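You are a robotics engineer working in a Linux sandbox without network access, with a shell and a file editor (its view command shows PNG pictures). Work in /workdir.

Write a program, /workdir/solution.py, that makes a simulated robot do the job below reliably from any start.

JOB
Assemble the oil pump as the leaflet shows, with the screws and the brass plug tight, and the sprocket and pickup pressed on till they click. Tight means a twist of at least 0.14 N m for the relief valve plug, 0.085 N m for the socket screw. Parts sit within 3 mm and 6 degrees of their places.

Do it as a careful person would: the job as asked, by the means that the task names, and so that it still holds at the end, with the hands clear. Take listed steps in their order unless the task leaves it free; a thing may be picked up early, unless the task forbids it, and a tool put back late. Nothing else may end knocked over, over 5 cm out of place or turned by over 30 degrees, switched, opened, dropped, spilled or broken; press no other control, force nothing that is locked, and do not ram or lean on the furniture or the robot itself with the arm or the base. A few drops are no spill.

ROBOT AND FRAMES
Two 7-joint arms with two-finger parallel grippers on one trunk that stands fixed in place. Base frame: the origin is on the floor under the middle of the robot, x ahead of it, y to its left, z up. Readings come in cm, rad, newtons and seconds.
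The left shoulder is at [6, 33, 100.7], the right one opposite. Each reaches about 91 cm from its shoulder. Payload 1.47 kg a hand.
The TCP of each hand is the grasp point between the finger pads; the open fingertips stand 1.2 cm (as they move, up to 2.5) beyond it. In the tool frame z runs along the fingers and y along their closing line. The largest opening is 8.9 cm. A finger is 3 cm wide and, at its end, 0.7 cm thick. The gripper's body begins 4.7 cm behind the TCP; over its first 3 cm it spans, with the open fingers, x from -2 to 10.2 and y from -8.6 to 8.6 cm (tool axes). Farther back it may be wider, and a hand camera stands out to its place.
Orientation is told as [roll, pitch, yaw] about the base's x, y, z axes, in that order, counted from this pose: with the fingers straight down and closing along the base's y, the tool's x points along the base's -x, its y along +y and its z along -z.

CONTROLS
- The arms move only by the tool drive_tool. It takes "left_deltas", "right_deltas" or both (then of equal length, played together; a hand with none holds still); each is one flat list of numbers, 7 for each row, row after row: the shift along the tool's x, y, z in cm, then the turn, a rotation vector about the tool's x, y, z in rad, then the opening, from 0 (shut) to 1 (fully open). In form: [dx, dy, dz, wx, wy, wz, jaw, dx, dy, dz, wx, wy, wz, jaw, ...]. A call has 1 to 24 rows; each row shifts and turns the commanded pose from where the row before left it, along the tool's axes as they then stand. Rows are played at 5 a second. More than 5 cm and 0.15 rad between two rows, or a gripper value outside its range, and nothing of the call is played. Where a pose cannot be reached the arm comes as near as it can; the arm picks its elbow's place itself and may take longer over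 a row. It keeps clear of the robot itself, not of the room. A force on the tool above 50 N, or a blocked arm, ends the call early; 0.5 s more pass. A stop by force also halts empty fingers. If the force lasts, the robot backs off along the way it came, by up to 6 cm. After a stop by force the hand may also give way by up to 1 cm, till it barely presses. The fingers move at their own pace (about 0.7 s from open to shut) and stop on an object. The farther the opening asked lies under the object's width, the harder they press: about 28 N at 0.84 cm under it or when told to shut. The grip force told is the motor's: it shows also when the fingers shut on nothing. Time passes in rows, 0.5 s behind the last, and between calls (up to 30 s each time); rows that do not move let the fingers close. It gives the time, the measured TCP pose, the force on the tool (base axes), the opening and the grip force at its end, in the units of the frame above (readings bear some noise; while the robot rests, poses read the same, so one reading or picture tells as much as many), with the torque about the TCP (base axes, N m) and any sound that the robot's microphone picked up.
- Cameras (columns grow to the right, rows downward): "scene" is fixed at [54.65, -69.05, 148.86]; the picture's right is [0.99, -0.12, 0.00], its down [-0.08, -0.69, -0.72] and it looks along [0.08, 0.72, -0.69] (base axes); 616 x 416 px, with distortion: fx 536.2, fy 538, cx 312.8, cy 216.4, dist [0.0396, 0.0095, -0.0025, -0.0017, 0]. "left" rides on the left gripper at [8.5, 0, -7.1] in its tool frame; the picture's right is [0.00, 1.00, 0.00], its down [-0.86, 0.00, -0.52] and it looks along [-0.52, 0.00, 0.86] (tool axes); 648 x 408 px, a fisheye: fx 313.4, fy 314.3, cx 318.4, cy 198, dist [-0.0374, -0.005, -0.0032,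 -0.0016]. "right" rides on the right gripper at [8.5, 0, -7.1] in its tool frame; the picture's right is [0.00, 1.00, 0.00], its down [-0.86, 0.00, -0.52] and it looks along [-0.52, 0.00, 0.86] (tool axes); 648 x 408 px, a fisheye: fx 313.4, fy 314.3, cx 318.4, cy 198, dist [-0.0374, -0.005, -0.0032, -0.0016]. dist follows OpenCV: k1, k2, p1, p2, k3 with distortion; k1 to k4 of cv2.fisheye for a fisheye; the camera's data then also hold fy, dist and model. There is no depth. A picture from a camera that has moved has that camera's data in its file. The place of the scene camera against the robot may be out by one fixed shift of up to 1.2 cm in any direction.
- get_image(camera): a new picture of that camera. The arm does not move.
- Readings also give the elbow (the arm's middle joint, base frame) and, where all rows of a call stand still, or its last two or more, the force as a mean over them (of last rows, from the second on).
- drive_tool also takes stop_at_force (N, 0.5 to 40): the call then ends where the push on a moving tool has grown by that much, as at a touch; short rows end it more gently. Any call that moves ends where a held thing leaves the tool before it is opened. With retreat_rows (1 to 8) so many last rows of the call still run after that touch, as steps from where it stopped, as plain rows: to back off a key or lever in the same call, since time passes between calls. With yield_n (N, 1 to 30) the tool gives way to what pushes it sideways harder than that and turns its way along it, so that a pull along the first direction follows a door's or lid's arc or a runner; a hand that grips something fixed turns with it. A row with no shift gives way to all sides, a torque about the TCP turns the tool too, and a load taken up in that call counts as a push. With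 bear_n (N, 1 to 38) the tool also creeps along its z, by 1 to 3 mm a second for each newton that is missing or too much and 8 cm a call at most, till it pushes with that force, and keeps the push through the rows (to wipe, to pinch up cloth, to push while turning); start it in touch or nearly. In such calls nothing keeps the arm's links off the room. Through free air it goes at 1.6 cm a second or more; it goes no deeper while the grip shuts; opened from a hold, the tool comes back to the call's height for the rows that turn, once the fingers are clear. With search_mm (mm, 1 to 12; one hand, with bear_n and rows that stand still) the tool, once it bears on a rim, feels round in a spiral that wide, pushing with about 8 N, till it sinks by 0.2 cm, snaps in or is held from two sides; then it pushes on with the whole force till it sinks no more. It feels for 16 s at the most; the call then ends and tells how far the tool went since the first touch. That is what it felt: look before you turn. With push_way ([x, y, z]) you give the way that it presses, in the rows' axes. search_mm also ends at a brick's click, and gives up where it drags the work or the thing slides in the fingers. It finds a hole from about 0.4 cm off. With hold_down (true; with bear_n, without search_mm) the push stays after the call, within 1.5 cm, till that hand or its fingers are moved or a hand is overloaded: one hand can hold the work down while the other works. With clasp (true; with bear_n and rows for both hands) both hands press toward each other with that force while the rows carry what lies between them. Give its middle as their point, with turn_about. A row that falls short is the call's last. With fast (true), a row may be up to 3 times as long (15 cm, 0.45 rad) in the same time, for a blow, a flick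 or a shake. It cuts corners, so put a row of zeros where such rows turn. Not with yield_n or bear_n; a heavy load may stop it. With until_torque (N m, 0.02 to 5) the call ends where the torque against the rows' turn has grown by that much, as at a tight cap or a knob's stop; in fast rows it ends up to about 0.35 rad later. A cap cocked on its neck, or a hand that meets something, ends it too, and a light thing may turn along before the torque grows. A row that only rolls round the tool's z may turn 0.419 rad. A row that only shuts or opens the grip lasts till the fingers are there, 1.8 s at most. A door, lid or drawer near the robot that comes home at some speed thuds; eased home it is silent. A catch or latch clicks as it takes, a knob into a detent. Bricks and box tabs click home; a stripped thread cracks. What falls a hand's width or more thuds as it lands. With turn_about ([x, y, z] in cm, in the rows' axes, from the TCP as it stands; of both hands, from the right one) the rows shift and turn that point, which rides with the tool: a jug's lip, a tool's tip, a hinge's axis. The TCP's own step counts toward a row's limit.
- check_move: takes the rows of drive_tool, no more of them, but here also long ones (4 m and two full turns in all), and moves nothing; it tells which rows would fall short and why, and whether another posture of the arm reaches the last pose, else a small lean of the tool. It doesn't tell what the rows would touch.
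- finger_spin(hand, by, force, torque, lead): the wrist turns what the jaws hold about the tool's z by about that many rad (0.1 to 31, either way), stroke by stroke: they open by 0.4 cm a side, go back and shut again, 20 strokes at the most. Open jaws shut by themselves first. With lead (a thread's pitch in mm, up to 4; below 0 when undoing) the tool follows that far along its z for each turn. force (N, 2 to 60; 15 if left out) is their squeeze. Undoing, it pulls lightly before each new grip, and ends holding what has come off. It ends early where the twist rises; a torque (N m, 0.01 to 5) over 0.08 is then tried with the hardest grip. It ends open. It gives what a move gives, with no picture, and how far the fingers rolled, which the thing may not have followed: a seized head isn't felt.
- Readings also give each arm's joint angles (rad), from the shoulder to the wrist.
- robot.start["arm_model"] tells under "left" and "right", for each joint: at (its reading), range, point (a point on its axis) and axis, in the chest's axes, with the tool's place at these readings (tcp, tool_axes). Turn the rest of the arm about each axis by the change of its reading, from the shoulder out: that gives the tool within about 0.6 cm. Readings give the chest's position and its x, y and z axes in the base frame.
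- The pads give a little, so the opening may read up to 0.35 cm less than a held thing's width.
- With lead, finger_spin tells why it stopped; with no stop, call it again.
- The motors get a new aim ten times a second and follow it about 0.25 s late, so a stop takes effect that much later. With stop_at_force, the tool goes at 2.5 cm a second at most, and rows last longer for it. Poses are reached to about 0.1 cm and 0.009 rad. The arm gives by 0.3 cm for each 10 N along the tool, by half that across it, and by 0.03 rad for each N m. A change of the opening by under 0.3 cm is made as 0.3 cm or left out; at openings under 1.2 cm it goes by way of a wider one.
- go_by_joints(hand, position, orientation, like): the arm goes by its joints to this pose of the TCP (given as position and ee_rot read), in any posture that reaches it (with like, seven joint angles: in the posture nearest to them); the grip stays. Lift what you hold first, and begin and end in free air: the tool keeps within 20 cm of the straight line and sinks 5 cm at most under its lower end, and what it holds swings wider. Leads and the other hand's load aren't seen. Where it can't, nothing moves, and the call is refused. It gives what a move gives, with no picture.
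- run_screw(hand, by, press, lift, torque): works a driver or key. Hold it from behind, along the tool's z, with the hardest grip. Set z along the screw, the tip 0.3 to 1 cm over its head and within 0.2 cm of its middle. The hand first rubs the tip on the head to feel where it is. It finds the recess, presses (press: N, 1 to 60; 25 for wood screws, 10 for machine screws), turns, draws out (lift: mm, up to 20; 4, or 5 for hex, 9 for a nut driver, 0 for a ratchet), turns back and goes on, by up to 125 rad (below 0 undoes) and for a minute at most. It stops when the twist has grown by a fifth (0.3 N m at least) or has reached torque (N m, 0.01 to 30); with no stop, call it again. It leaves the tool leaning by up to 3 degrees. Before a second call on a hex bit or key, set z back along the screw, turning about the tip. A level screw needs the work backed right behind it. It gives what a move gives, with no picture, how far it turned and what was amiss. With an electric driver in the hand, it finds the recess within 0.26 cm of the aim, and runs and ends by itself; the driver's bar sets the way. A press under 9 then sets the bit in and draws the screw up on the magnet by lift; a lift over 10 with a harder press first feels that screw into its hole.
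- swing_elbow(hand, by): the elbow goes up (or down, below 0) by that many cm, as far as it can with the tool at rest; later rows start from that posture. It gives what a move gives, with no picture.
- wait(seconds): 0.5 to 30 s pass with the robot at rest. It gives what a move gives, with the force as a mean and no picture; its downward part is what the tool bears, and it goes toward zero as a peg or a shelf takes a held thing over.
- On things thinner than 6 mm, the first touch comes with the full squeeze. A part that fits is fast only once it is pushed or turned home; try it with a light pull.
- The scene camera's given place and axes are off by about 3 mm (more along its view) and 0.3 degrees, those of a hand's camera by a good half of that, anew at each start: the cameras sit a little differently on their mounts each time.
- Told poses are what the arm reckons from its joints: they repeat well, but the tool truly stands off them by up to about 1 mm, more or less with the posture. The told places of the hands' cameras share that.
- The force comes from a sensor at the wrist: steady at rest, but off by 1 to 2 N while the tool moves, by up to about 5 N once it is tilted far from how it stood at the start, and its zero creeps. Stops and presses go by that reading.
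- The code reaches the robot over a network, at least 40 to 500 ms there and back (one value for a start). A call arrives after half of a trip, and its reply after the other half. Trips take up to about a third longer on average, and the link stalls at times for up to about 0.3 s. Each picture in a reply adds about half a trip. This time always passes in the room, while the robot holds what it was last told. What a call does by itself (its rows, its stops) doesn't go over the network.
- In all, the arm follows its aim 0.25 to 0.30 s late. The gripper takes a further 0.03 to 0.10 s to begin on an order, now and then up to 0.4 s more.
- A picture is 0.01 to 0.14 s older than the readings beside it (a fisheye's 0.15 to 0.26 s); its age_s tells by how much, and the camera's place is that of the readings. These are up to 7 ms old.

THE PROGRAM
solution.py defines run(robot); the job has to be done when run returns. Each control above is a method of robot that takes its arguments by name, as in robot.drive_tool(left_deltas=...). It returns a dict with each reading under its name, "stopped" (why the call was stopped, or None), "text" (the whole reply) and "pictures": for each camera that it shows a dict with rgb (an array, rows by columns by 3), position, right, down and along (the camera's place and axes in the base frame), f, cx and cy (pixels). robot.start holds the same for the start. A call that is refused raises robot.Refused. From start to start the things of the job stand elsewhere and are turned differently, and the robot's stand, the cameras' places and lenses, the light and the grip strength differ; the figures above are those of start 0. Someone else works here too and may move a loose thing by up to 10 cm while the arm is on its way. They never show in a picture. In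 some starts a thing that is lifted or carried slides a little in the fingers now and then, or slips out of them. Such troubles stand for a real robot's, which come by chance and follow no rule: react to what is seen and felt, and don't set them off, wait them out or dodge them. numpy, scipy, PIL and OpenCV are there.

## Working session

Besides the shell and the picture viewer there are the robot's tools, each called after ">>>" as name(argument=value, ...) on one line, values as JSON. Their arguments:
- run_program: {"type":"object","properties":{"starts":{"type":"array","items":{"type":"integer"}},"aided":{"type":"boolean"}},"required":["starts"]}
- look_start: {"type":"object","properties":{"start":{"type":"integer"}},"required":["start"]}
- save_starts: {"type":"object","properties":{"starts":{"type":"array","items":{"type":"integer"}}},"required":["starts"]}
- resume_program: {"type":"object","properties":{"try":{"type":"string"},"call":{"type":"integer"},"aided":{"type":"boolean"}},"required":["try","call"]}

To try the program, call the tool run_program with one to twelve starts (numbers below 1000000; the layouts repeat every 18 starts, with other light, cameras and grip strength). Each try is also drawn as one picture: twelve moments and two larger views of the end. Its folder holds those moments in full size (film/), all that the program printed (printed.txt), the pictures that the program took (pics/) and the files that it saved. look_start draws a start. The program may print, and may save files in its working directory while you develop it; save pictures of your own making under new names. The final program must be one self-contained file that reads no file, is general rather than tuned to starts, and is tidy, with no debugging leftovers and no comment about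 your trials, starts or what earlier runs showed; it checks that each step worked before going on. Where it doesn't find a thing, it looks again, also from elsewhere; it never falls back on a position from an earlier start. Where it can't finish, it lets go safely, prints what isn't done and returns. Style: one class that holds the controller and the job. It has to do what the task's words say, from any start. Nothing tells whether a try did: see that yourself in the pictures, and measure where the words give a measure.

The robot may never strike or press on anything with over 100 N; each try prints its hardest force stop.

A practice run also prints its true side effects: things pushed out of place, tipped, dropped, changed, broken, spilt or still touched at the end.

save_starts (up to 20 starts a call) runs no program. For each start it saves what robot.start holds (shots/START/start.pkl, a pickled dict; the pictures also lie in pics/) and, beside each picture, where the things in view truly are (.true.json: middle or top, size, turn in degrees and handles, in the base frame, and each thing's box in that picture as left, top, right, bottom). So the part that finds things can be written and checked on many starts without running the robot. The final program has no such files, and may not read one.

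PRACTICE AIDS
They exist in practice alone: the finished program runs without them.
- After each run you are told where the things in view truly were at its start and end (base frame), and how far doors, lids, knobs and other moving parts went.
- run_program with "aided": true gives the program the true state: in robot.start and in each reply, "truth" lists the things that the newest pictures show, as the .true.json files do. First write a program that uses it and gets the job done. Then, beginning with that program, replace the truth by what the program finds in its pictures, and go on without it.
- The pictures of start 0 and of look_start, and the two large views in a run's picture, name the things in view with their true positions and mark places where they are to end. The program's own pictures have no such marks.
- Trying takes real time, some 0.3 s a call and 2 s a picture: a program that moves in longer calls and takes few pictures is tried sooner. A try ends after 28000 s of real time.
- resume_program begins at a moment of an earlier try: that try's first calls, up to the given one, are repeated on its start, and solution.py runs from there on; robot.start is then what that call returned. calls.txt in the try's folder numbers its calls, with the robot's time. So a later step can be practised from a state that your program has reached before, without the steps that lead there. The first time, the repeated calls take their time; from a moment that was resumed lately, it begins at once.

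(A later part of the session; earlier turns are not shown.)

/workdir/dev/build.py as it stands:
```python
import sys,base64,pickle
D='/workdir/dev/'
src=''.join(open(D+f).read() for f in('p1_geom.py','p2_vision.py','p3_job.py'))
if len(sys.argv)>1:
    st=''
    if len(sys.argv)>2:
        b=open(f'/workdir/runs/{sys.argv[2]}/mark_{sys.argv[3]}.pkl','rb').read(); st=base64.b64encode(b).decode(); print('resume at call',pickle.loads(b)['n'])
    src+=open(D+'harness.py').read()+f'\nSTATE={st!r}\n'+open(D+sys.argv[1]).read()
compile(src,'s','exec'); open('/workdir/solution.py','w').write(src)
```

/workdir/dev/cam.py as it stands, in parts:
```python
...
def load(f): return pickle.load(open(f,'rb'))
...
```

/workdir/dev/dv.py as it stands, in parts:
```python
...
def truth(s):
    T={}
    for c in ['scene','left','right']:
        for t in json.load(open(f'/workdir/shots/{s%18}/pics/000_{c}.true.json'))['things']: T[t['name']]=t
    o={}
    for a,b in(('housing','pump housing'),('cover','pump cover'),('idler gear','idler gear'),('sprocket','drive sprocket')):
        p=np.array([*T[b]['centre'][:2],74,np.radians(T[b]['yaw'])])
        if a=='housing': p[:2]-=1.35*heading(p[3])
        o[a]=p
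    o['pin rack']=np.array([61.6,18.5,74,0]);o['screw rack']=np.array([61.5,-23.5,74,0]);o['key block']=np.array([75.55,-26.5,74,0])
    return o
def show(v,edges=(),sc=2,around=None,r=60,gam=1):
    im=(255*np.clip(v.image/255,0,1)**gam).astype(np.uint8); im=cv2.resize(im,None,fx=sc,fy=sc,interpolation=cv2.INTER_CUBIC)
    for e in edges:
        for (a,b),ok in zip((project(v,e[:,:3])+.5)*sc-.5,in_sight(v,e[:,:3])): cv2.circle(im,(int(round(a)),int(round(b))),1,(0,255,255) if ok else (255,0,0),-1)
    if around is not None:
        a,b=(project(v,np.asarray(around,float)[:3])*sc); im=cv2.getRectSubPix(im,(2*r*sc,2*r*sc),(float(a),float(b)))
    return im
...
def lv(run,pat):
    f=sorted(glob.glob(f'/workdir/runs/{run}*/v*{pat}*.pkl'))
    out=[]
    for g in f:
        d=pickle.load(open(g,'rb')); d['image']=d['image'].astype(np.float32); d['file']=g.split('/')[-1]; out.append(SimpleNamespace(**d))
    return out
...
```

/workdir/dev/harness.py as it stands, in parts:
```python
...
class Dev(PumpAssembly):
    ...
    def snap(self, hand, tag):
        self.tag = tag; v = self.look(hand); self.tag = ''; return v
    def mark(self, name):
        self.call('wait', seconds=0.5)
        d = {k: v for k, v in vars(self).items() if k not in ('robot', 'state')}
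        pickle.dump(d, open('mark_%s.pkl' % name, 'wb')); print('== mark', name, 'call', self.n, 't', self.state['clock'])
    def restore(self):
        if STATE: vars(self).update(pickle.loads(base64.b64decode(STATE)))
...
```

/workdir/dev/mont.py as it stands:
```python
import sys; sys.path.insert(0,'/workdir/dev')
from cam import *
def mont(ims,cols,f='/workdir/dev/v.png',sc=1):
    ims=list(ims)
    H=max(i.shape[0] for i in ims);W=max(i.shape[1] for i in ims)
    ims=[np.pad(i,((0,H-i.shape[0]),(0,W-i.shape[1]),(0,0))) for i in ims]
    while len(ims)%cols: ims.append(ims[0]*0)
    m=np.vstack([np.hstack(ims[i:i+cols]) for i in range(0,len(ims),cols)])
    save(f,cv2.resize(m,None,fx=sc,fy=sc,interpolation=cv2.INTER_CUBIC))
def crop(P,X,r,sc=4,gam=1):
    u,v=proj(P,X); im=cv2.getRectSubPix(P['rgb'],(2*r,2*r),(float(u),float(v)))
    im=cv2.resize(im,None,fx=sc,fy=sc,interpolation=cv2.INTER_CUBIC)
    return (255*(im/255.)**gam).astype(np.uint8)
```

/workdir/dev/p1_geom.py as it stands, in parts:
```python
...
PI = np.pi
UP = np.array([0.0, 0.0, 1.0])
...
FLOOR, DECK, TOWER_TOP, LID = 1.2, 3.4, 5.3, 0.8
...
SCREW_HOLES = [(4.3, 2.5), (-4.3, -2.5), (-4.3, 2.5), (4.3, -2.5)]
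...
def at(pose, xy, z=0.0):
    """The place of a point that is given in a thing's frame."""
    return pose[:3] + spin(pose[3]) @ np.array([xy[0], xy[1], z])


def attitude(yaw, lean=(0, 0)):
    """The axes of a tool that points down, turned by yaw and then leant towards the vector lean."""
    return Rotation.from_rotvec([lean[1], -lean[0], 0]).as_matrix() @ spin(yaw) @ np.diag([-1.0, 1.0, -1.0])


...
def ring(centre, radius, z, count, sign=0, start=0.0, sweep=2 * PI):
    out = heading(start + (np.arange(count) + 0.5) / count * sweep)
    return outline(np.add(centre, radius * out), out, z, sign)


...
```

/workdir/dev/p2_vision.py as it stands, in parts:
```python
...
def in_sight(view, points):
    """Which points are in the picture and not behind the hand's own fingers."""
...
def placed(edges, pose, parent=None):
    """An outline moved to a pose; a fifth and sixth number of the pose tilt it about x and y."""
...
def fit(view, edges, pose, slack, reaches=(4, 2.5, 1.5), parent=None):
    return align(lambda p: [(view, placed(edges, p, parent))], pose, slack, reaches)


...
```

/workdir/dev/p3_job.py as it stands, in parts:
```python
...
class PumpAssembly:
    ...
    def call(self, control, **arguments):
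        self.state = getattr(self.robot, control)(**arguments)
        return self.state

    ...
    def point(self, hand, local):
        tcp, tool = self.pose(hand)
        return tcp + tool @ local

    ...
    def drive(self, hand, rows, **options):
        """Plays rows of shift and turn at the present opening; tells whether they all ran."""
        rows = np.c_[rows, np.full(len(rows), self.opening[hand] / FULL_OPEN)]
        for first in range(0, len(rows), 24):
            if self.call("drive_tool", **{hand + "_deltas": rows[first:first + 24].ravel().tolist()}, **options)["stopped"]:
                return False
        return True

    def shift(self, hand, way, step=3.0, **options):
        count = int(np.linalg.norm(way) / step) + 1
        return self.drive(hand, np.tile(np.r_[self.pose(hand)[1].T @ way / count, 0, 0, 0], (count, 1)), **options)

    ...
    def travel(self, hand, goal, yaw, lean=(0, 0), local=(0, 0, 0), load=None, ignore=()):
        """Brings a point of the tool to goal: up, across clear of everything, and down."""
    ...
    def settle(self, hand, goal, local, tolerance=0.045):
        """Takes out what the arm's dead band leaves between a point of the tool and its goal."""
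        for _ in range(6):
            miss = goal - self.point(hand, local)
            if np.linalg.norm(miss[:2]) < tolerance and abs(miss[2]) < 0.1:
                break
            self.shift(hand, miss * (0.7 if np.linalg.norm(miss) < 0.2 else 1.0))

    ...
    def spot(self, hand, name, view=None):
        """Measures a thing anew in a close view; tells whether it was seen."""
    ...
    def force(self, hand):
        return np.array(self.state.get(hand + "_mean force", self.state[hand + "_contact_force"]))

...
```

View /workdir/dev/v.png

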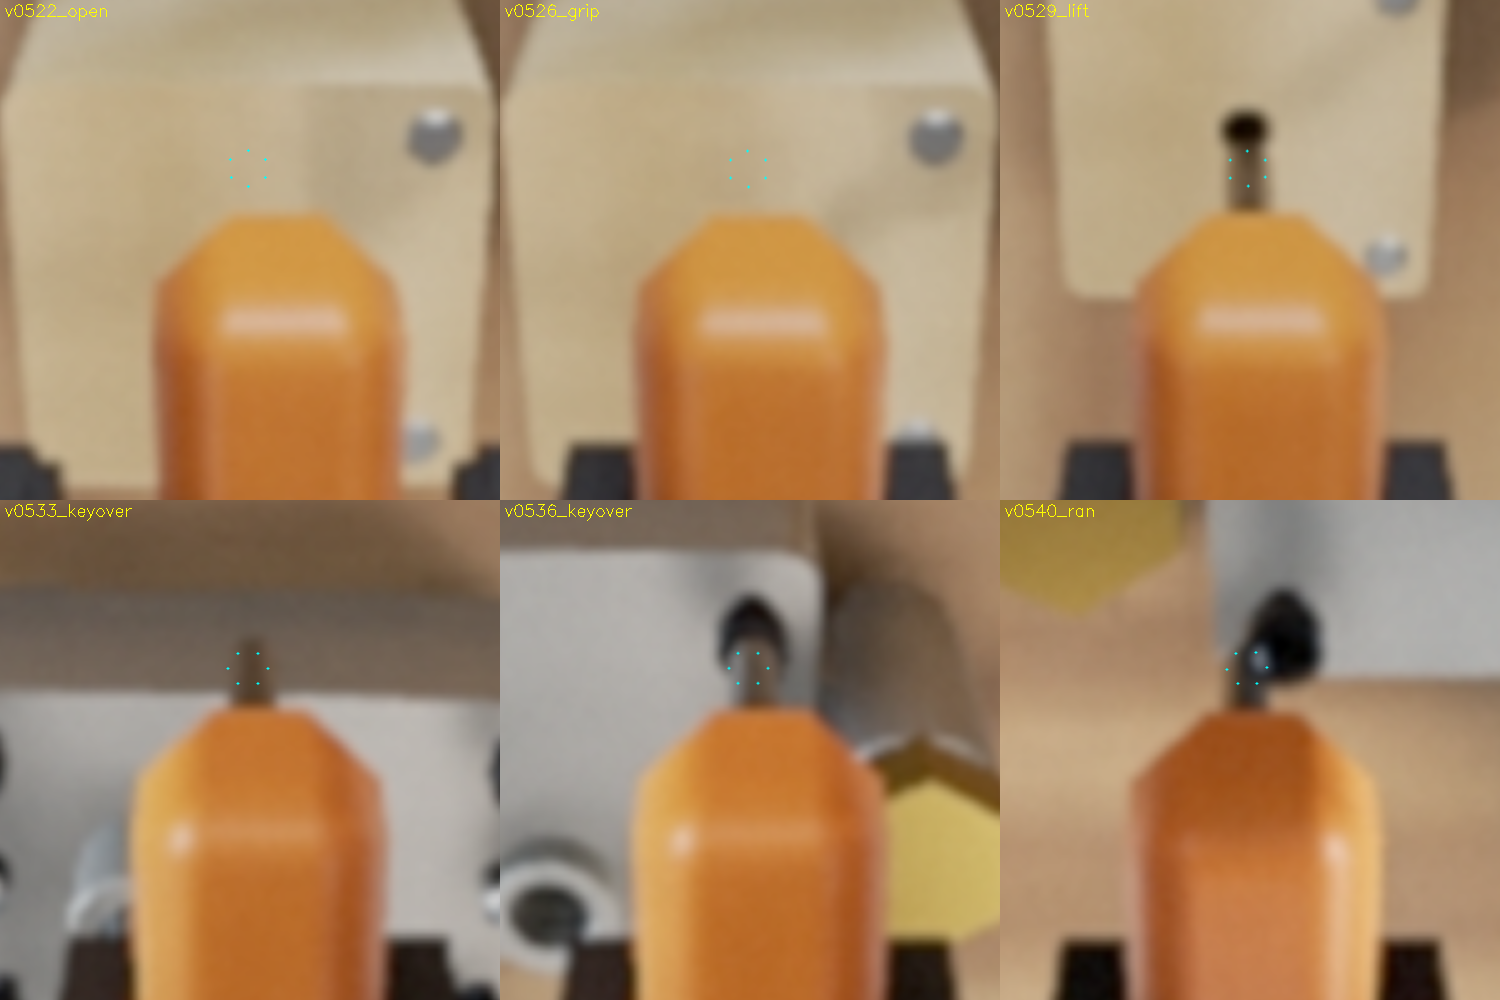

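View /workdir/runs/019_start4/film.png

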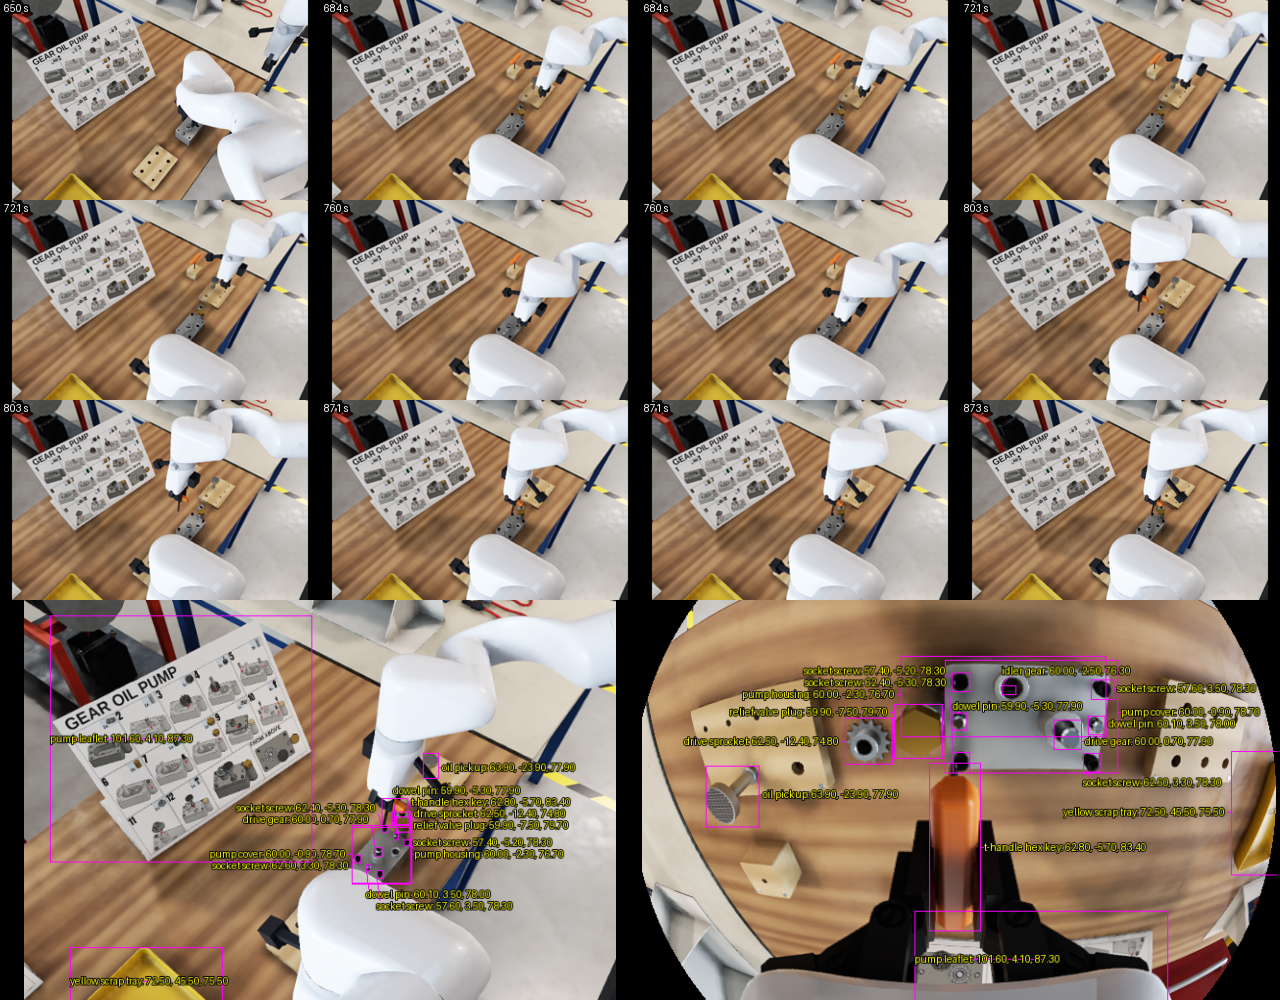

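```bash
cd /workdir/runs/019_start4; cat printed.txt; tail -22 calls.txt | cut -c1-260
```

```text
[-0.255 -0.047 10.597]
   grip z 85.18 w 1.6 F [0.1, 0.3, 0.2] T [-0.04, 0.05, 0.0]
   lift z 89.44 w 1.6 F [0.5, 0.1, -0.4] T [-0.02, 0.09, 0.0]
== mark key call 530 t 799.2
spot housing 1.0 [59.994 -0.817 74.045  4.692] 0.52
spot housing 11.0 [59.996 -0.82  74.051  1.551] 0.5
spot housing 1.0 [59.952 -0.813 74.009  4.692] 0.55
spot housing 11.0 [59.954 -0.813 74.009  4.693] 0.55
== mark overscrew call 537 t 808.0
   [538 871s] run_screw the bit has found no recess {'turned': 0.0}
clock: 870.7
left_position: [47.88, 29.93, 96.06]
left_ee_rot: [-0.002, 0.002, 3.14]
left_contact_force: [-1.1, -0.3, 0.5]
left_mean force: [-0.63, -0.44, 0.27]
left_wrist_torque: [0.07, -0.14, 0.01]
left_grip_width: 3.23
left_gripper_force: 0.0
left_joint angles: [0.244, -0.159, -0.162, 2.231, -0.0 [-0.011, -0.005, -0.04] [ 0.723 -0.505  0.027]
    z 88.83 w 1.6 F [0.5, 0.2, -0.2] T [-0.05, 0.06, 0.0]
== mark ran call 541 t 872.9
520 790.0 s drive_tool
521 791.1 s wait
522 791.2 s get_image
523 792.2 s drive_tool
524 793.3 s wait
525 794.3 s wait
526 794.4 s get_image
527 796.8 s drive_tool
528 798.0 s wait
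529 798.0 s get_image
530 799.2 s wait
531 802.6 s drive_tool
532 803.6 s wait
533 803.7 s get_image
534 805.3 s drive_tool
535 806.4 s wait
536 806.4 s get_image
537 808.0 s wait
538 870.7 s run_screw
539 871.7 s wait
540 871.8 s get_image
541 872.9 s wait
```

```bash
cd /workdir/dev && cat > t.py <<'E'
from dv import *
vs=lv('019','')
def keytip():
    r=0.215
    side=lambda s:np.array([[0,s*r,z,0,0,1,0,s,0,1] for z in np.linspace(0.0,0.9,7)],float)
    return np.vstack([side(1),side(-1),ring((0,0),r,0,5,1,PI-0.7,1.4)])
def handle():
    side=lambda s:np.array([[x,s*0.8,9.6,1,0,0,0,s,0,0] for x in np.linspace(-2.9,1.0,12)],float)
    return np.vstack([side(1),side(-1)])
ims=[]
for v in vs[2:]:
    par=(v.tcp,v.tool@attitude(0))
    p,s=fit(v,keytip(),np.array([0.1,0,-10.6,0]),[.3,.3,0,0],parent=par); print(v.file,p,s)
    a=show(v,[placed(keytip(),p,par)],8,v.tcp+v.tool@np.array([0,0,10]),25,0.7); ims.append(a)
for v in lv('018','key'):
    K=v.where['key block']; print(K); ims.append(show(v,[],3,at(K,(0,0),8),66,0.7))
mont(ims,4)
E
python3 t.py
```

```text
v0529_lift.pkl [  0.097  -0.054 -10.6     0.   ] 0.21052631578947367
v0533_keyover.pkl [  0.067  -0.03  -10.6     0.   ] 0.5789473684210527
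v0536_keyover.pkl [  0.533  -0.032 -10.6     0.   ] 0.42105263157894735
v0540_ran.pkl [  0.152  -0.058 -10.6     0.   ] 0.3684210526315789
[ 75.567 -26.155  74.     -0.033]
[ 75.548 -26.446  74.069   0.002]
[ 75.495 -25.313  74.08   -0.001]
```

View /workdir/dev/v.png

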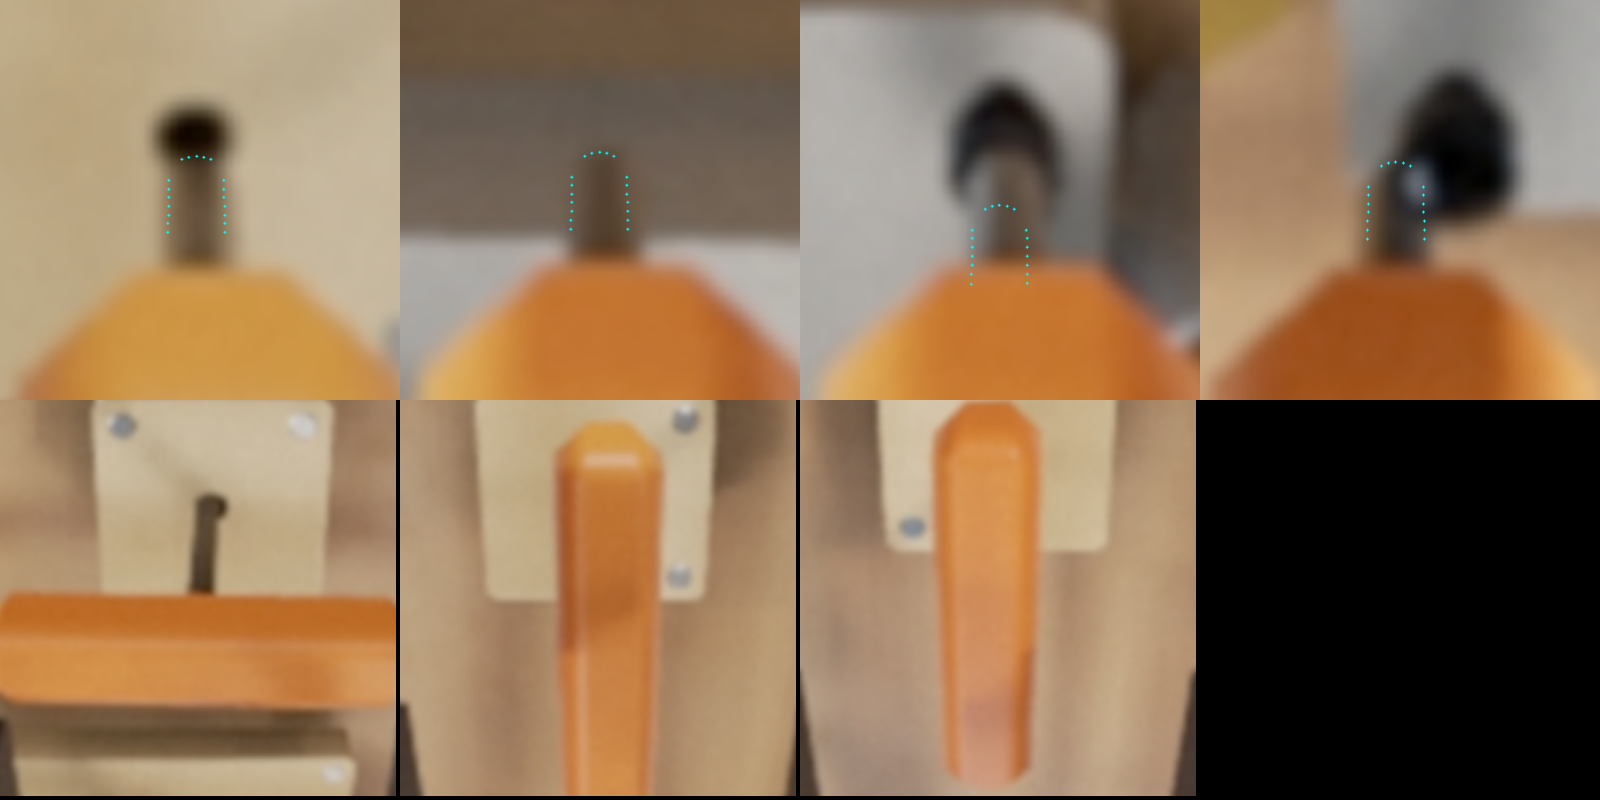

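```bash
cd /workdir/dev && cat > e7.py <<'E'
def run(robot):
    j=Dev(robot)
    j.restore()
    h='right'; tip=np.array([-0.05,-0.03,10.6])
    j.travel(h,at(j.where['housing'],(0,6),8.5),-PI,local=tip,load=tip[None],ignore=['key']); j.tag='keyover'; j.spot(h,'housing'); H=j.where['housing'].copy()
    for n,hole in enumerate(SCREW_HOLES[:2]):
        j.travel(h,at(H,hole,DECK+LID+1.2+0.5),-PI,local=tip,load=tip[None],ignore=['key'])
        j.settle(h,at(H,hole,DECK+LID+1.2+0.5),tip,0.06); j.snap(h,'over'); j.mark('overscrew%d'%n)
        for k in range(3):
            r=j.call('run_screw',hand=h,by=60,press=10,lift=5,torque=0.14); print(r['text'][-300:] if k+n==0 else '', r['right_ee_rot'],j.point(h,tip)-at(H,hole,DECK+LID)); j.show(h); j.snap(h,'ran')
            if r['stopped']: break
        j.shift(h,2*UP); j.snap(h,'up')
        j.mark('ran%d'%n)
E
python3 build.py e7.py 019_start4 key
```

```text
resume at call 530
```

>>> resume_program(try="019_start4", call=530)

```text
start 4: the program ran to its end; ended at 1101 s after 37 calls; force stops 0; side effects: op key is still touched; picture: runs/020_start4/film.png
truly, at the start (base frame, cm): pump housing middle [74.3, -2.7, 76.7], turned -114.0 degrees; dowel pin middle [59.0, 23.0, 75.9], turned -90.0 degrees; dowel pin middle [59.0, 19.0, 75.9], turned -90.0 degrees; idler spindle middle [59.0, 14.5, 76.2], turned -90.0 degrees; idler gear middle [64.7, 5.0, 75.1], turned -96.0 degrees; drive gear middle [64.0, 14.5, 78.2], turned -90.0 degrees; relief plunger middle [64.0, 22.9, 75.6], turned -84.0 degrees; relief spring middle [64.0, 19.0, 75.8], turned -90.0 degrees; pump cover middle [77.3, 24.7, 75.3], turned -75.0 degrees; socket screw middle [58.9, -18.1, 75.8], turned -90.0 degrees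; socket screw middle [58.9, -21.7, 75.8], turned -90.0 degrees; socket screw middle [58.9, -25.3, 75.8], turned -90.0 degrees; socket screw middle [58.9, -28.9, 75.8], turned -90.0 degrees; relief valve plug middle [63.9, -18.7, 75.8], turned -90.0 degrees; drive sprocket middle [64.3, -3.2, 74.8], turned -121.0 degrees; oil pickup middle [63.9, -23.9, 77.9], turned -90.0 degrees
truly, at the end (base frame, cm): pump housing middle [59.6, -2.4, 76.7], turned -92.0 degrees; dowel pin middle [59.8, 3.3, 78.0], turned -89.0 degrees; dowel pin middle [59.4, -5.4, 77.9], turned -83.0 degrees; idler gear middle [59.6, -2.6, 76.3], turned 124.0 degrees; drive gear middle [59.7, 0.6, 77.9], turned -75.0 degrees; pump cover middle [59.6, -1.0, 78.7], turned -92.0 degrees; socket screw middle [61.9, -5.5, 78.0], turned -40.0 degrees; socket screw middle [57.3, 3.3, 78.0], turned -32.0 degrees; socket screw middle [62.3, 3.1, 78.3], turned -88.0 degrees; socket screw middle [56.9, -5.3, 78.3], turned -92.0 degrees; relief valve plug middle [59.3, -7.7, 79.7], turned -151.0 degrees; drive sprocket middle [62.5, -12.4, 74.8], turned -121.0 degrees; oil pickup middle [63.9, -23.9, 77.9], turned -90.0 degrees; t-handle hex key middle [57.2, 3.2, 86.8], turned 65.0 degrees; yellow scrap tray middle [72.5, 45.5, 75.5], turned -90.0 degrees; pad pin middle [59.0, 60.7, 75.9], turned 0.0 degrees
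spot housing 1.0 [59.961 -0.817 74.051  4.692] 0.55
spot housing 11.0 [59.957 -0.821 74.049  1.551] 0.53
== mark overscrew0 call 540 t 809.8
   [541 866s] run_screw  {'turned': 10.367}
que: [-0.05, 0.06, 0.0]
right_grip_width: 1.6
right_gripper_force: 28.0
right_joint angles: [0.827, 0.66, -0.515, 1.393, 0.326, 1.183, 2.573]
right_elbow: [22.5, -18.88, 121.1]
chest position: [-0.01, 0.01, 100.71]
chest axes: [[1.0, 0.0, -0.0001], [0.0, 1.0, 0.0], [0.0001, 0.0, 1.0]]
turned: 10.367 [-0.002, 0.008, 0.846] [-0.193 -0.149  1.199]
    z 89.93 w 1.6 F [0.4, 0.3, -0.4] T [-0.05, 0.06, 0.0]
   [544 915s] run_screw the bit has found no recess {'turned': 8.796}
 [0.009, 0.025, 1.0] [ 0.1   -0.695  0.552]
    z 89.28 w 1.6 F [0.4, 0.2, -0.4] T [-0.03, 0.05, 0.0]
== mark ran0 call 550 t 919.2
== mark overscrew1 call 554 t 926.1
   [555 992s] run_screw  {'turned': 11.764}
 [-0.004, 0.028, 1.112] [-0.479 -0.769  1.582]
    z 90.31 w 1.6 F [0.5, 0.3, -0.7] T [-0.05, 0.09, 0.0]
   [558 1049s] run_screw  {'turned': 20.071}
 [-0.013, -0.004, 1.396] [-0.464 -0.354  1.251]
    z 89.98 w 1.6 F [0.3, 0.3, -0.6] T [-0.04, 0.05, 0.01]
   [561 1096s] run_screw  {'turned': 8.971}
 [-0.002, 0.016, 1.135] [-0.459 -0.416  1.29 ]
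    z 90.02 w 1.6 F [0.5, 0.2, -0.3] T [-0.02, 0.07, 0.01]
== mark ran1 call 567 t 1100.7
```

```bash
cd /workdir/dev && python3 - <<'E'
import pickle
s=pickle.load(open('/workdir/shots/4/start.pkl','rb'))
print([j['range'] for j in s['arm_model']['right']['joints']] if 'joints' in s['arm_model']['right'] else s['arm_model']['right'])
E
cat > e8.py <<'E'
def run(robot):
    j=Dev(robot)
    j.restore()
    h='right'; tip=np.array([-0.05,-0.03,10.6]); H=j.where['housing'].copy(); hole=SCREW_HOLES[0]
    def rel(): return j.point(h,tip)-at(H,hole,DECK+LID)
    def roll(a,step=0.4,**o):
        n=int(abs(a)/step)+1
        return j.drive(h,np.tile([0,0,0,0,0,a/n],(n,1)),turn_about=list(tip),**o)
    def log(w): print('  ',w,rel(),'F',j.force(h),'Tz',j.state[h+'_wrist_torque'][2],'j7',j.state[h+'_joint angles'][6],'t',j.state['clock'])
    log('start')
    top=1.2
    for k in range(12):
        roll(-2.62-j.state[h+'_joint angles'][6] if k==0 else -5*PI/3); log('back')
        j.settle(h,at(H,hole,DECK+LID+top+0.15),tip,0.06); log('over')
        j.drive(h,np.zeros((4,6)),bear_n=4); log('down')
        roll(1.2,0.15,bear_n=4); log('in')
        ok=roll(5*PI/3-1.2,0.4,bear_n=4,until_torque=0.06); log('turned')
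        if not ok: break
        z=rel()[2]
        j.shift(h,0.9*UP,0.3); log('up')
        top=min(top,z+0.4)
    j.snap(h,'snug'); j.mark('snug')
    for k in range(25):
        j.drive(h,np.array([[0,0,0,0,0,0.03],[0]*6,[0]*6]),turn_about=list(tip)); log('t')
        if abs(j.state[h+'_wrist_torque'][2])>0.5: break
E
python3 build.py e8.py 020_start4 overscrew0
```

```text
{'at': [1.44688, -0.47281, -0.82851, 1.99072, -0.34366, 1.48737, -2.43665], 'range': [[-3.05433, 3.05433], [-2.02458, 2.05949], [-3.05433, 3.05433], [-0.05236, 3.15905], [-3.05433, 3.05433], [-1.65806, 3.10669], [-3.05433, 3.05433]], 'point': [[6.0, -33.0, 0.0], [6.0, -33.0, 0.0], [4.35, -46.24, 26.09], [8.58, -43.58, 27.7], [36.71, -23.04, 32.17], [36.71, -23.04, 32.17], [42.51, -18.11, 22.48]], 'axis': [[0.0, 0.0, 1.0], [-0.9923, 0.1236, 0.0], [-0.0563, -0.4519, 0.8903], [-0.5897, 0.7346, 0.3356], [0.7586, 0.6464, -0.0818], [-0.6486, 0.7611, -0.0002], [0.0013, 0.0008, -1.0]], 'slides': [False, False, False, False, False, False, False], 'tcp': [42.53, -18.09, 7.5], 'tool_axes': [[-1.0, -0.0009, -0.0013], [-0.0009, 1.0, 0.0008], [0.0013, 0.0008, -1.0]]}
resume at call 540
```

>>> resume_program(try="020_start4", call=540)

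```text
start 4: the program ran to its end; ended at 943 s after 85 calls; force stops 0; side effects: op key is still touched; picture: runs/021_start4/film.png
truly, at the start (base frame, cm): pump housing middle [74.3, -2.7, 76.7], turned -114.0 degrees; dowel pin middle [59.0, 23.0, 75.9], turned -90.0 degrees; dowel pin middle [59.0, 19.0, 75.9], turned -90.0 degrees; idler spindle middle [59.0, 14.5, 76.2], turned -90.0 degrees; idler gear middle [64.7, 5.0, 75.1], turned -96.0 degrees; drive gear middle [64.0, 14.5, 78.2], turned -90.0 degrees; relief plunger middle [64.0, 22.9, 75.6], turned -84.0 degrees; relief spring middle [64.0, 19.0, 75.8], turned -90.0 degrees; pump cover middle [77.3, 24.7, 75.3], turned -75.0 degrees; socket screw middle [58.9, -18.1, 75.8], turned -90.0 degrees; socket screw middle [58.9, -21.7, 75.8], turned -90.0 degrees; socket screw middle [58.9, -25.3, 75.8], turned -90.0 degrees; socket screw middle [58.9, -28.9, 75.8], turned -90.0 degrees; relief valve plug middle [63.9, -18.7, 75.8], turned -90.0 degrees; drive sprocket middle [64.3, -3.2, 74.8], turned -121.0 degrees; oil pickup middle [63.9, -23.9, 77.9], turned -90.0 degrees
truly, at the end (base frame, cm): pump housing middle [61.0, -1.7, 76.7], turned -108.0 degrees; dowel pin middle [62.8, 3.8, 78.0], turned -105.0 degrees; dowel pin middle [60.0, -4.6, 77.9], turned -99.0 degrees; drive gear middle [61.9, 1.2, 77.9], turned -90.0 degrees; pump cover middle [61.4, -0.4, 78.7], turned -108.0 degrees; socket screw middle [62.4, -5.3, 77.7], turned -136.0 degrees; socket screw middle [60.3, 4.5, 78.3], turned -108.0 degrees; socket screw middle [65.1, 2.9, 78.3], turned -104.0 degrees; socket screw middle [57.7, -3.7, 78.3], turned -107.0 degrees; relief valve plug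 middle [59.3, -6.7, 79.7], turned -167.0 degrees; drive sprocket middle [62.5, -12.4, 74.8], turned -121.0 degrees; oil pickup middle [63.9, -23.9, 77.9], turned -90.0 degrees; t-handle hex key middle [62.6, -5.2, 83.5], turned -141.0 degrees; yellow scrap tray middle [72.5, 45.5, 75.5], turned -90.0 degrees; pad pin middle [59.0, 60.7, 75.9], turned 0.0 degrees; pad pin middle [63.1, 60.7, 75.9], turned 180.0 degrees
.049  0.051  1.029] F [ 0.4  0.3 -0.4] Tz 0.01 j7 2.569 t 899.6
   back [-0.003  0.02   1.04 ] F [ 0.3  0.3 -0.4] Tz 0.01 j7 -2.321 t 903.1
   over [ 0.047 -0.01   0.85 ] F [ 0.6  0.4 -0.2] Tz 0.01 j7 -2.323 t 906.2
   down [ 0.003 -0.047  0.28 ] F [ 0.18 -0.12  0.59] Tz 0.02 j7 -2.32 t 907.5
   in [-0.04  -0.031  0.271] F [-0.5 -0.9  3.4] Tz 0.01 j7 -1.201 t 909.9
   [597 911s] drive_tool stopped in row 3 (right hand): the torque grew by the amount asked; the commanded pose is now the measured one 
   turned [-0.038 -0.037  0.26 ] F [ 0.8 -0.5  0.9] Tz -0.11 j7 -0.874 t 911.0
== mark snug call 600 t 913.2
   t [-0.049 -0.024  0.26 ] F [0.43 0.23 0.13] Tz 0.01 j7 -0.848 t 914.4
   t [-0.05  -0.029  0.26 ] F [0.34 0.34 0.15] Tz 0.0 j7 -0.819 t 915.6
   t [-0.041 -0.028  0.26 ] F [0.31 0.22 0.09] Tz 0.01 j7 -0.787 t 916.7
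   t [-0.042 -0.026  0.26 ] F [0.4  0.36 0.13] Tz 0.01 j7 -0.759 t 917.9
   t [-0.056 -0.023  0.26 ] F [ 0.02 -0.22  0.37] Tz 0.12 j7 -0.735 t 919.1
   t [-0.056 -0.02   0.26 ] F [-0.1  -0.05  0.26] Tz 0.13 j7 -0.705 t 920.3
   t [-0.073 -0.027  0.26 ] F [-0.16 -0.18  0.17] Tz 0.15 j7 -0.677 t 921.4
   t [-0.064 -0.026  0.26 ] F [-0.07 -0.16 -0.23] Tz 0.16 j7 -0.649 t 922.6
   t [-0.074 -0.033  0.26 ] F [-0.25 -0.22  0.06] Tz 0.16 j7 -0.621 t 923.8
   t [-0.075 -0.01   0.26 ] F [-0.16 -0.22  0.12] Tz 0.18 j7 -0.593 t 925.0
   t [-0.066 -0.027  0.26 ] F [-0.4  -0.36  0.26] Tz 0.2 j7 -0.567 t 926.2
   t [-0.083 -0.003  0.26 ] F [-0.41 -0.61  0.07] Tz 0.22 j7 -0.541 t 927.4
   t [-0.084 -0.02   0.26 ] F [-0.7  -0.44  0.25] Tz 0.23 j7 -0.515 t 928.6
   t [-0.066 -0.03   0.259] F [-1.09  0.2   0.05] Tz 0.26 j7 -0.483 t 929.7
   t [-0.083 -0.033  0.26 ] F [-0.7  -0.1   0.02] Tz 0.23 j7 -0.459 t 930.9
   t [-0.103 -0.03   0.26 ] F [-0.55 -0.62  0.08] Tz 0.24 j7 -0.433 t 932.1
   t [-0.092 -0.022  0.24 ] F [-0.37 -0.31  0.01] Tz 0.23 j7 -0.401 t 933.3
   t [-0.059 -0.048  0.25 ] F [-1.01  0.5  -0.05] Tz 0.23 j7 -0.374 t 934.4
   t [-0.024 -0.053  0.25 ] F [-1.22  0.77 -0.12] Tz 0.25 j7 -0.344 t 935.6
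   t [-0.019 -0.054  0.25 ] F [-0.65  0.31 -0.24] Tz 0.23 j7 -0.318 t 936.8
   t [-0.038 -0.052  0.25 ] F [-0.6   0.03  0.  ] Tz 0.25 j7 -0.286 t 938.0
   t [-0.032 -0.034  0.25 ] F [-0.9  -0.09 -0.11] Tz 0.26 j7 -0.262 t 939.1
   t [-0.052 -0.032  0.24 ] F [-0.43 -0.3  -0.13] Tz 0.22 j7 -0.234 t 940.3
   t [-0.069 -0.002  0.251] F [-1.62  0.21  0.37] Tz 0.28 j7 -0.208 t 941.5
   t [-0.041 -0.013  0.25 ] F [-1.09  0.63  0.  ] Tz 0.22 j7 -0.176 t 942.7
```

```bash
cd /workdir/runs/021_start4; head -58 printed.txt
```

```text
   start [-0.04  0.01  1.69] F [ 0.09  0.13 -0.2 ] Tz 0.01 j7 0.367 t 809.8
   back [-0.013  0.     1.68 ] F [ 0.8  0.2 -0.4] Tz 0.01 j7 -2.436 t 812.0
   over [-0.023  0.02   1.37 ] F [ 0.3  0.4 -0.2] Tz 0.0 j7 -2.431 t 813.5
   down [0.101 0.009 1.22 ] F [0.16 0.11 2.81] Tz 0.0 j7 -2.433 t 814.9
   in [-0.05   0.013  0.86 ] F [-2.  -0.3  3.2] Tz 0.02 j7 -1.304 t 817.3
   turned [-0.017 -0.046  0.769] F [-1.6  0.   2.7] Tz 0.02 j7 2.498 t 820.2
   up [0.036 0.008 1.539] F [ 0.3  0.1 -0.3] Tz 0.0 j7 2.492 t 821.6
   back [0.026 0.054 1.469] F [ 0.1  0.1 -0.1] Tz 0.01 j7 -2.403 t 824.9
   over [-0.034 -0.007  1.309] F [ 0.3  0.3 -0.2] Tz 0.01 j7 -2.4 t 825.7
   down [-0.058 -0.024  1.009] F [-0.45  0.08  1.78] Tz 0.01 j7 -2.4 t 827.1
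   in [-0.031 -0.024  0.76 ] F [-1.   0.5  3.7] Tz 0.02 j7 -1.278 t 829.5
   turned [-0.037 -0.033  0.679] F [-0.6  1.   2.8] Tz 0.01 j7 2.519 t 832.3
   up [ 0.046 -0.04   1.409] F [ 0.4  0.  -0.3] Tz 0.01 j7 2.522 t 833.7
   back [ 0.    -0.099  1.449] F [0.3 0.3 0. ] Tz 0.0 j7 -2.382 t 837.1
   over [ 0.011 -0.001  1.189] F [0.4 0.4 0. ] Tz 0.01 j7 -2.382 t 839.5
   down [-0.024 -0.026  0.7  ] F [-0.24 -0.04  1.16] Tz 0.02 j7 -2.381 t 840.9
   in [-0.032 -0.037  0.69 ] F [-0.6 -0.6  3.1] Tz 0.01 j7 -1.25 t 843.3
   turned [-0.022 -0.     0.589] F [-0.9 -0.5  2.8] Tz 0.02 j7 2.539 t 846.2
   up [0.046 0.003 1.319] F [ 0.3  0.1 -0.3] Tz 0.0 j7 2.539 t 847.5
   back [-0.014  0.034  1.359] F [0.5 0.2 0. ] Tz 0.0 j7 -2.372 t 850.9
   over [-0.025 -0.003  1.069] F [ 0.4  0.2 -0.1] Tz 0.0 j7 -2.37 t 851.7
   down [-0.029 -0.022  0.609] F [-0.02 -0.14  1.46] Tz 0.0 j7 -2.368 t 853.1
   in [-0.004 -0.005  0.57 ] F [-1.  -1.1  3.7] Tz 0.01 j7 -1.243 t 855.4
   turned [-0.027 -0.013  0.519] F [-0.8  1.1  4.1] Tz 0.0 j7 2.548 t 858.3
   up [0.042 0.003 1.189] F [ 0.5  0.3 -0.2] Tz 0.0 j7 2.545 t 859.7
   back [ 0.035 -0.071  1.209] F [ 0.4  0.2 -0.3] Tz 0.0 j7 -2.349 t 863.2
   over [-0.025  0.039  1.069] F [ 0.6  0.3 -0.2] Tz 0.0 j7 -2.354 t 865.5
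   down [ 0.005 -0.001  0.549] F [ 0.43 -0.01  0.25] Tz 0.01 j7 -2.353 t 866.9
   in [ 0.008 -0.025  0.49 ] F [-0.7 -1.5  3.7] Tz 0.01 j7 -1.222 t 869.5
   turned [-0.001 -0.011  0.439] F [-0.7 -1.1  3.6] Tz 0.01 j7 2.564 t 872.4
   up [0.023 0.075 1.199] F [ 0.5  0.3 -0.6] Tz 0.0 j7 2.559 t 873.7
   back [-0.006  0.     1.169] F [ 0.5  0.  -0.1] Tz 0.0 j7 -2.339 t 877.1
   over [ 0.024 -0.04   0.969] F [0.4 0.4 0. ] Tz 0.0 j7 -2.339 t 879.4
   down [ 0.014 -0.03   0.459] F [0.11 0.21 0.65] Tz 0.01 j7 -2.337 t 880.8
   in [-0.038 -0.032  0.43 ] F [-0.6  0.3  3.4] Tz 0.01 j7 -1.218 t 883.2
   turned [0.026 0.023 0.359] F [-0.7  1.4  2.8] Tz 0.01 j7 2.567 t 886.1
   up [ 0.013 -0.089  1.149] F [ 0.5  0.3 -0.1] Tz 0.0 j7 2.567 t 887.4
   back [ 0.082 -0.054  1.079] F [ 0.4  0.4 -0.4] Tz 0.01 j7 -2.33 t 890.8
   over [ 0.022 -0.004  0.959] F [ 0.7  0.4 -0.4] Tz 0.0 j7 -2.328 t 891.6
   down [-0.01  -0.034  0.369] F [0.42 0.48 0.41] Tz 0.01 j7 -2.327 t 893.0
   in [-0.041 -0.025  0.35 ] F [-0.2 -0.1  4.7] Tz 0.01 j7 -1.203 t 895.3
   turned [0.017 0.023 0.25 ] F [0.8 0.7 2.1] Tz 0.0 j7 2.58 t 898.2
   up [-0.049  0.051  1.029] F [ 0.4  0.3 -0.4] Tz 0.01 j7 2.569 t 899.6
   back [-0.003  0.02   1.04 ] F [ 0.3  0.3 -0.4] Tz 0.01 j7 -2.321 t 903.1
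   over [ 0.047 -0.01   0.85 ] F [ 0.6  0.4 -0.2] Tz 0.01 j7 -2.323 t 906.2
   down [ 0.003 -0.047  0.28 ] F [ 0.18 -0.12  0.59] Tz 0.02 j7 -2.32 t 907.5
   in [-0.04  -0.031  0.271] F [-0.5 -0.9  3.4] Tz 0.01 j7 -1.201 t 909.9
   [597 911s] drive_tool stopped in row 3 (right hand): the torque grew by the amount asked; the commanded pose is now the measured one 
   turned [-0.038 -0.037  0.26 ] F [ 0.8 -0.5  0.9] Tz -0.11 j7 -0.874 t 911.0
== mark snug call 600 t 913.2
   t [-0.049 -0.024  0.26 ] F [0.43 0.23 0.13] Tz 0.01 j7 -0.848 t 914.4
   t [-0.05  -0.029  0.26 ] F [0.34 0.34 0.15] Tz 0.0 j7 -0.819 t 915.6
   t [-0.041 -0.028  0.26 ] F [0.31 0.22 0.09] Tz 0.01 j7 -0.787 t 916.7
   t [-0.042 -0.026  0.26 ] F [0.4  0.36 0.13] Tz 0.01 j7 -0.759 t 917.9
   t [-0.056 -0.023  0.26 ] F [ 0.02 -0.22  0.37] Tz 0.12 j7 -0.735 t 919.1
   t [-0.056 -0.02   0.26 ] F [-0.1  -0.05  0.26] Tz 0.13 j7 -0.705 t 920.3
   t [-0.073 -0.027  0.26 ] F [-0.16 -0.18  0.17] Tz 0.15 j7 -0.677 t 921.4
   t [-0.064 -0.026  0.26 ] F [-0.07 -0.16 -0.23] Tz 0.16 j7 -0.649 t 922.6
```

```bash
cd /workdir/dev
cat > t.py <<'E'
from dv import *
ims=[]
for v in lv('018','')[:40]:
    R=v.where['screw rack']; p=at(R,(2.4,-0.4),4)
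    if in_sight(v,p[None])[0] and len(ims)<8:
        e=[placed(np.vstack([ring((2.4,-0.4),1.7,7.1,20),ring((2.4,-0.4),0.6,1.5,10)]),R)]
        a=show(v,e,3,p,66,0.7); cv2.putText(a,v.file[:-4],(4,16),0,0.55,(255,255,0),1); ims.append(a)
for v in lv('020','')[:1]+lv('018','')[2:9:2]:
    S=v.where['sprocket']; ims.append(show(v,[],5,S,40,0.7))
mont(ims[:12],4)
E
python3 t.py; python3 -c "
import json
for c in ['scene','right']:
  for t in json.load(open('/workdir/shots/4/pics/000_%s.true.json'%c))['things']:
    if 'pick' in t['name'] or 'sprock' in t['name'] or 'key' in t['name']: print(t)
"
```

```text
{'name': 'drive sprocket', 'centre': [64.3, -3.2, 74.8], 'size': [3.7, 3.6, 1.6], 'yaw': -121.0, 'tilt': 0, 'foot_top_z': [74.0, 75.6], 'box': [349, 244, 368, 262]}
{'name': 'oil pickup', 'centre': [63.9, -23.9, 77.9], 'size': [3.4, 3.4, 6.4], 'yaw': -90.0, 'tilt': 0, 'foot_top_z': [74.7, 81.1], 'box': [414, 159, 431, 186]}
{'name': 'drive sprocket', 'centre': [64.3, -3.2, 74.8], 'size': [3.7, 3.6, 1.6], 'yaw': -121.0, 'tilt': 0, 'foot_top_z': [74.0, 75.6], 'box': [396, 216, 417, 236]}
{'name': 'oil pickup', 'centre': [63.9, -23.9, 77.9], 'size': [3.4, 3.4, 6.4], 'yaw': -90.0, 'tilt': 0, 'foot_top_z': [74.7, 81.1], 'box': [266, 226, 291, 260]}
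```

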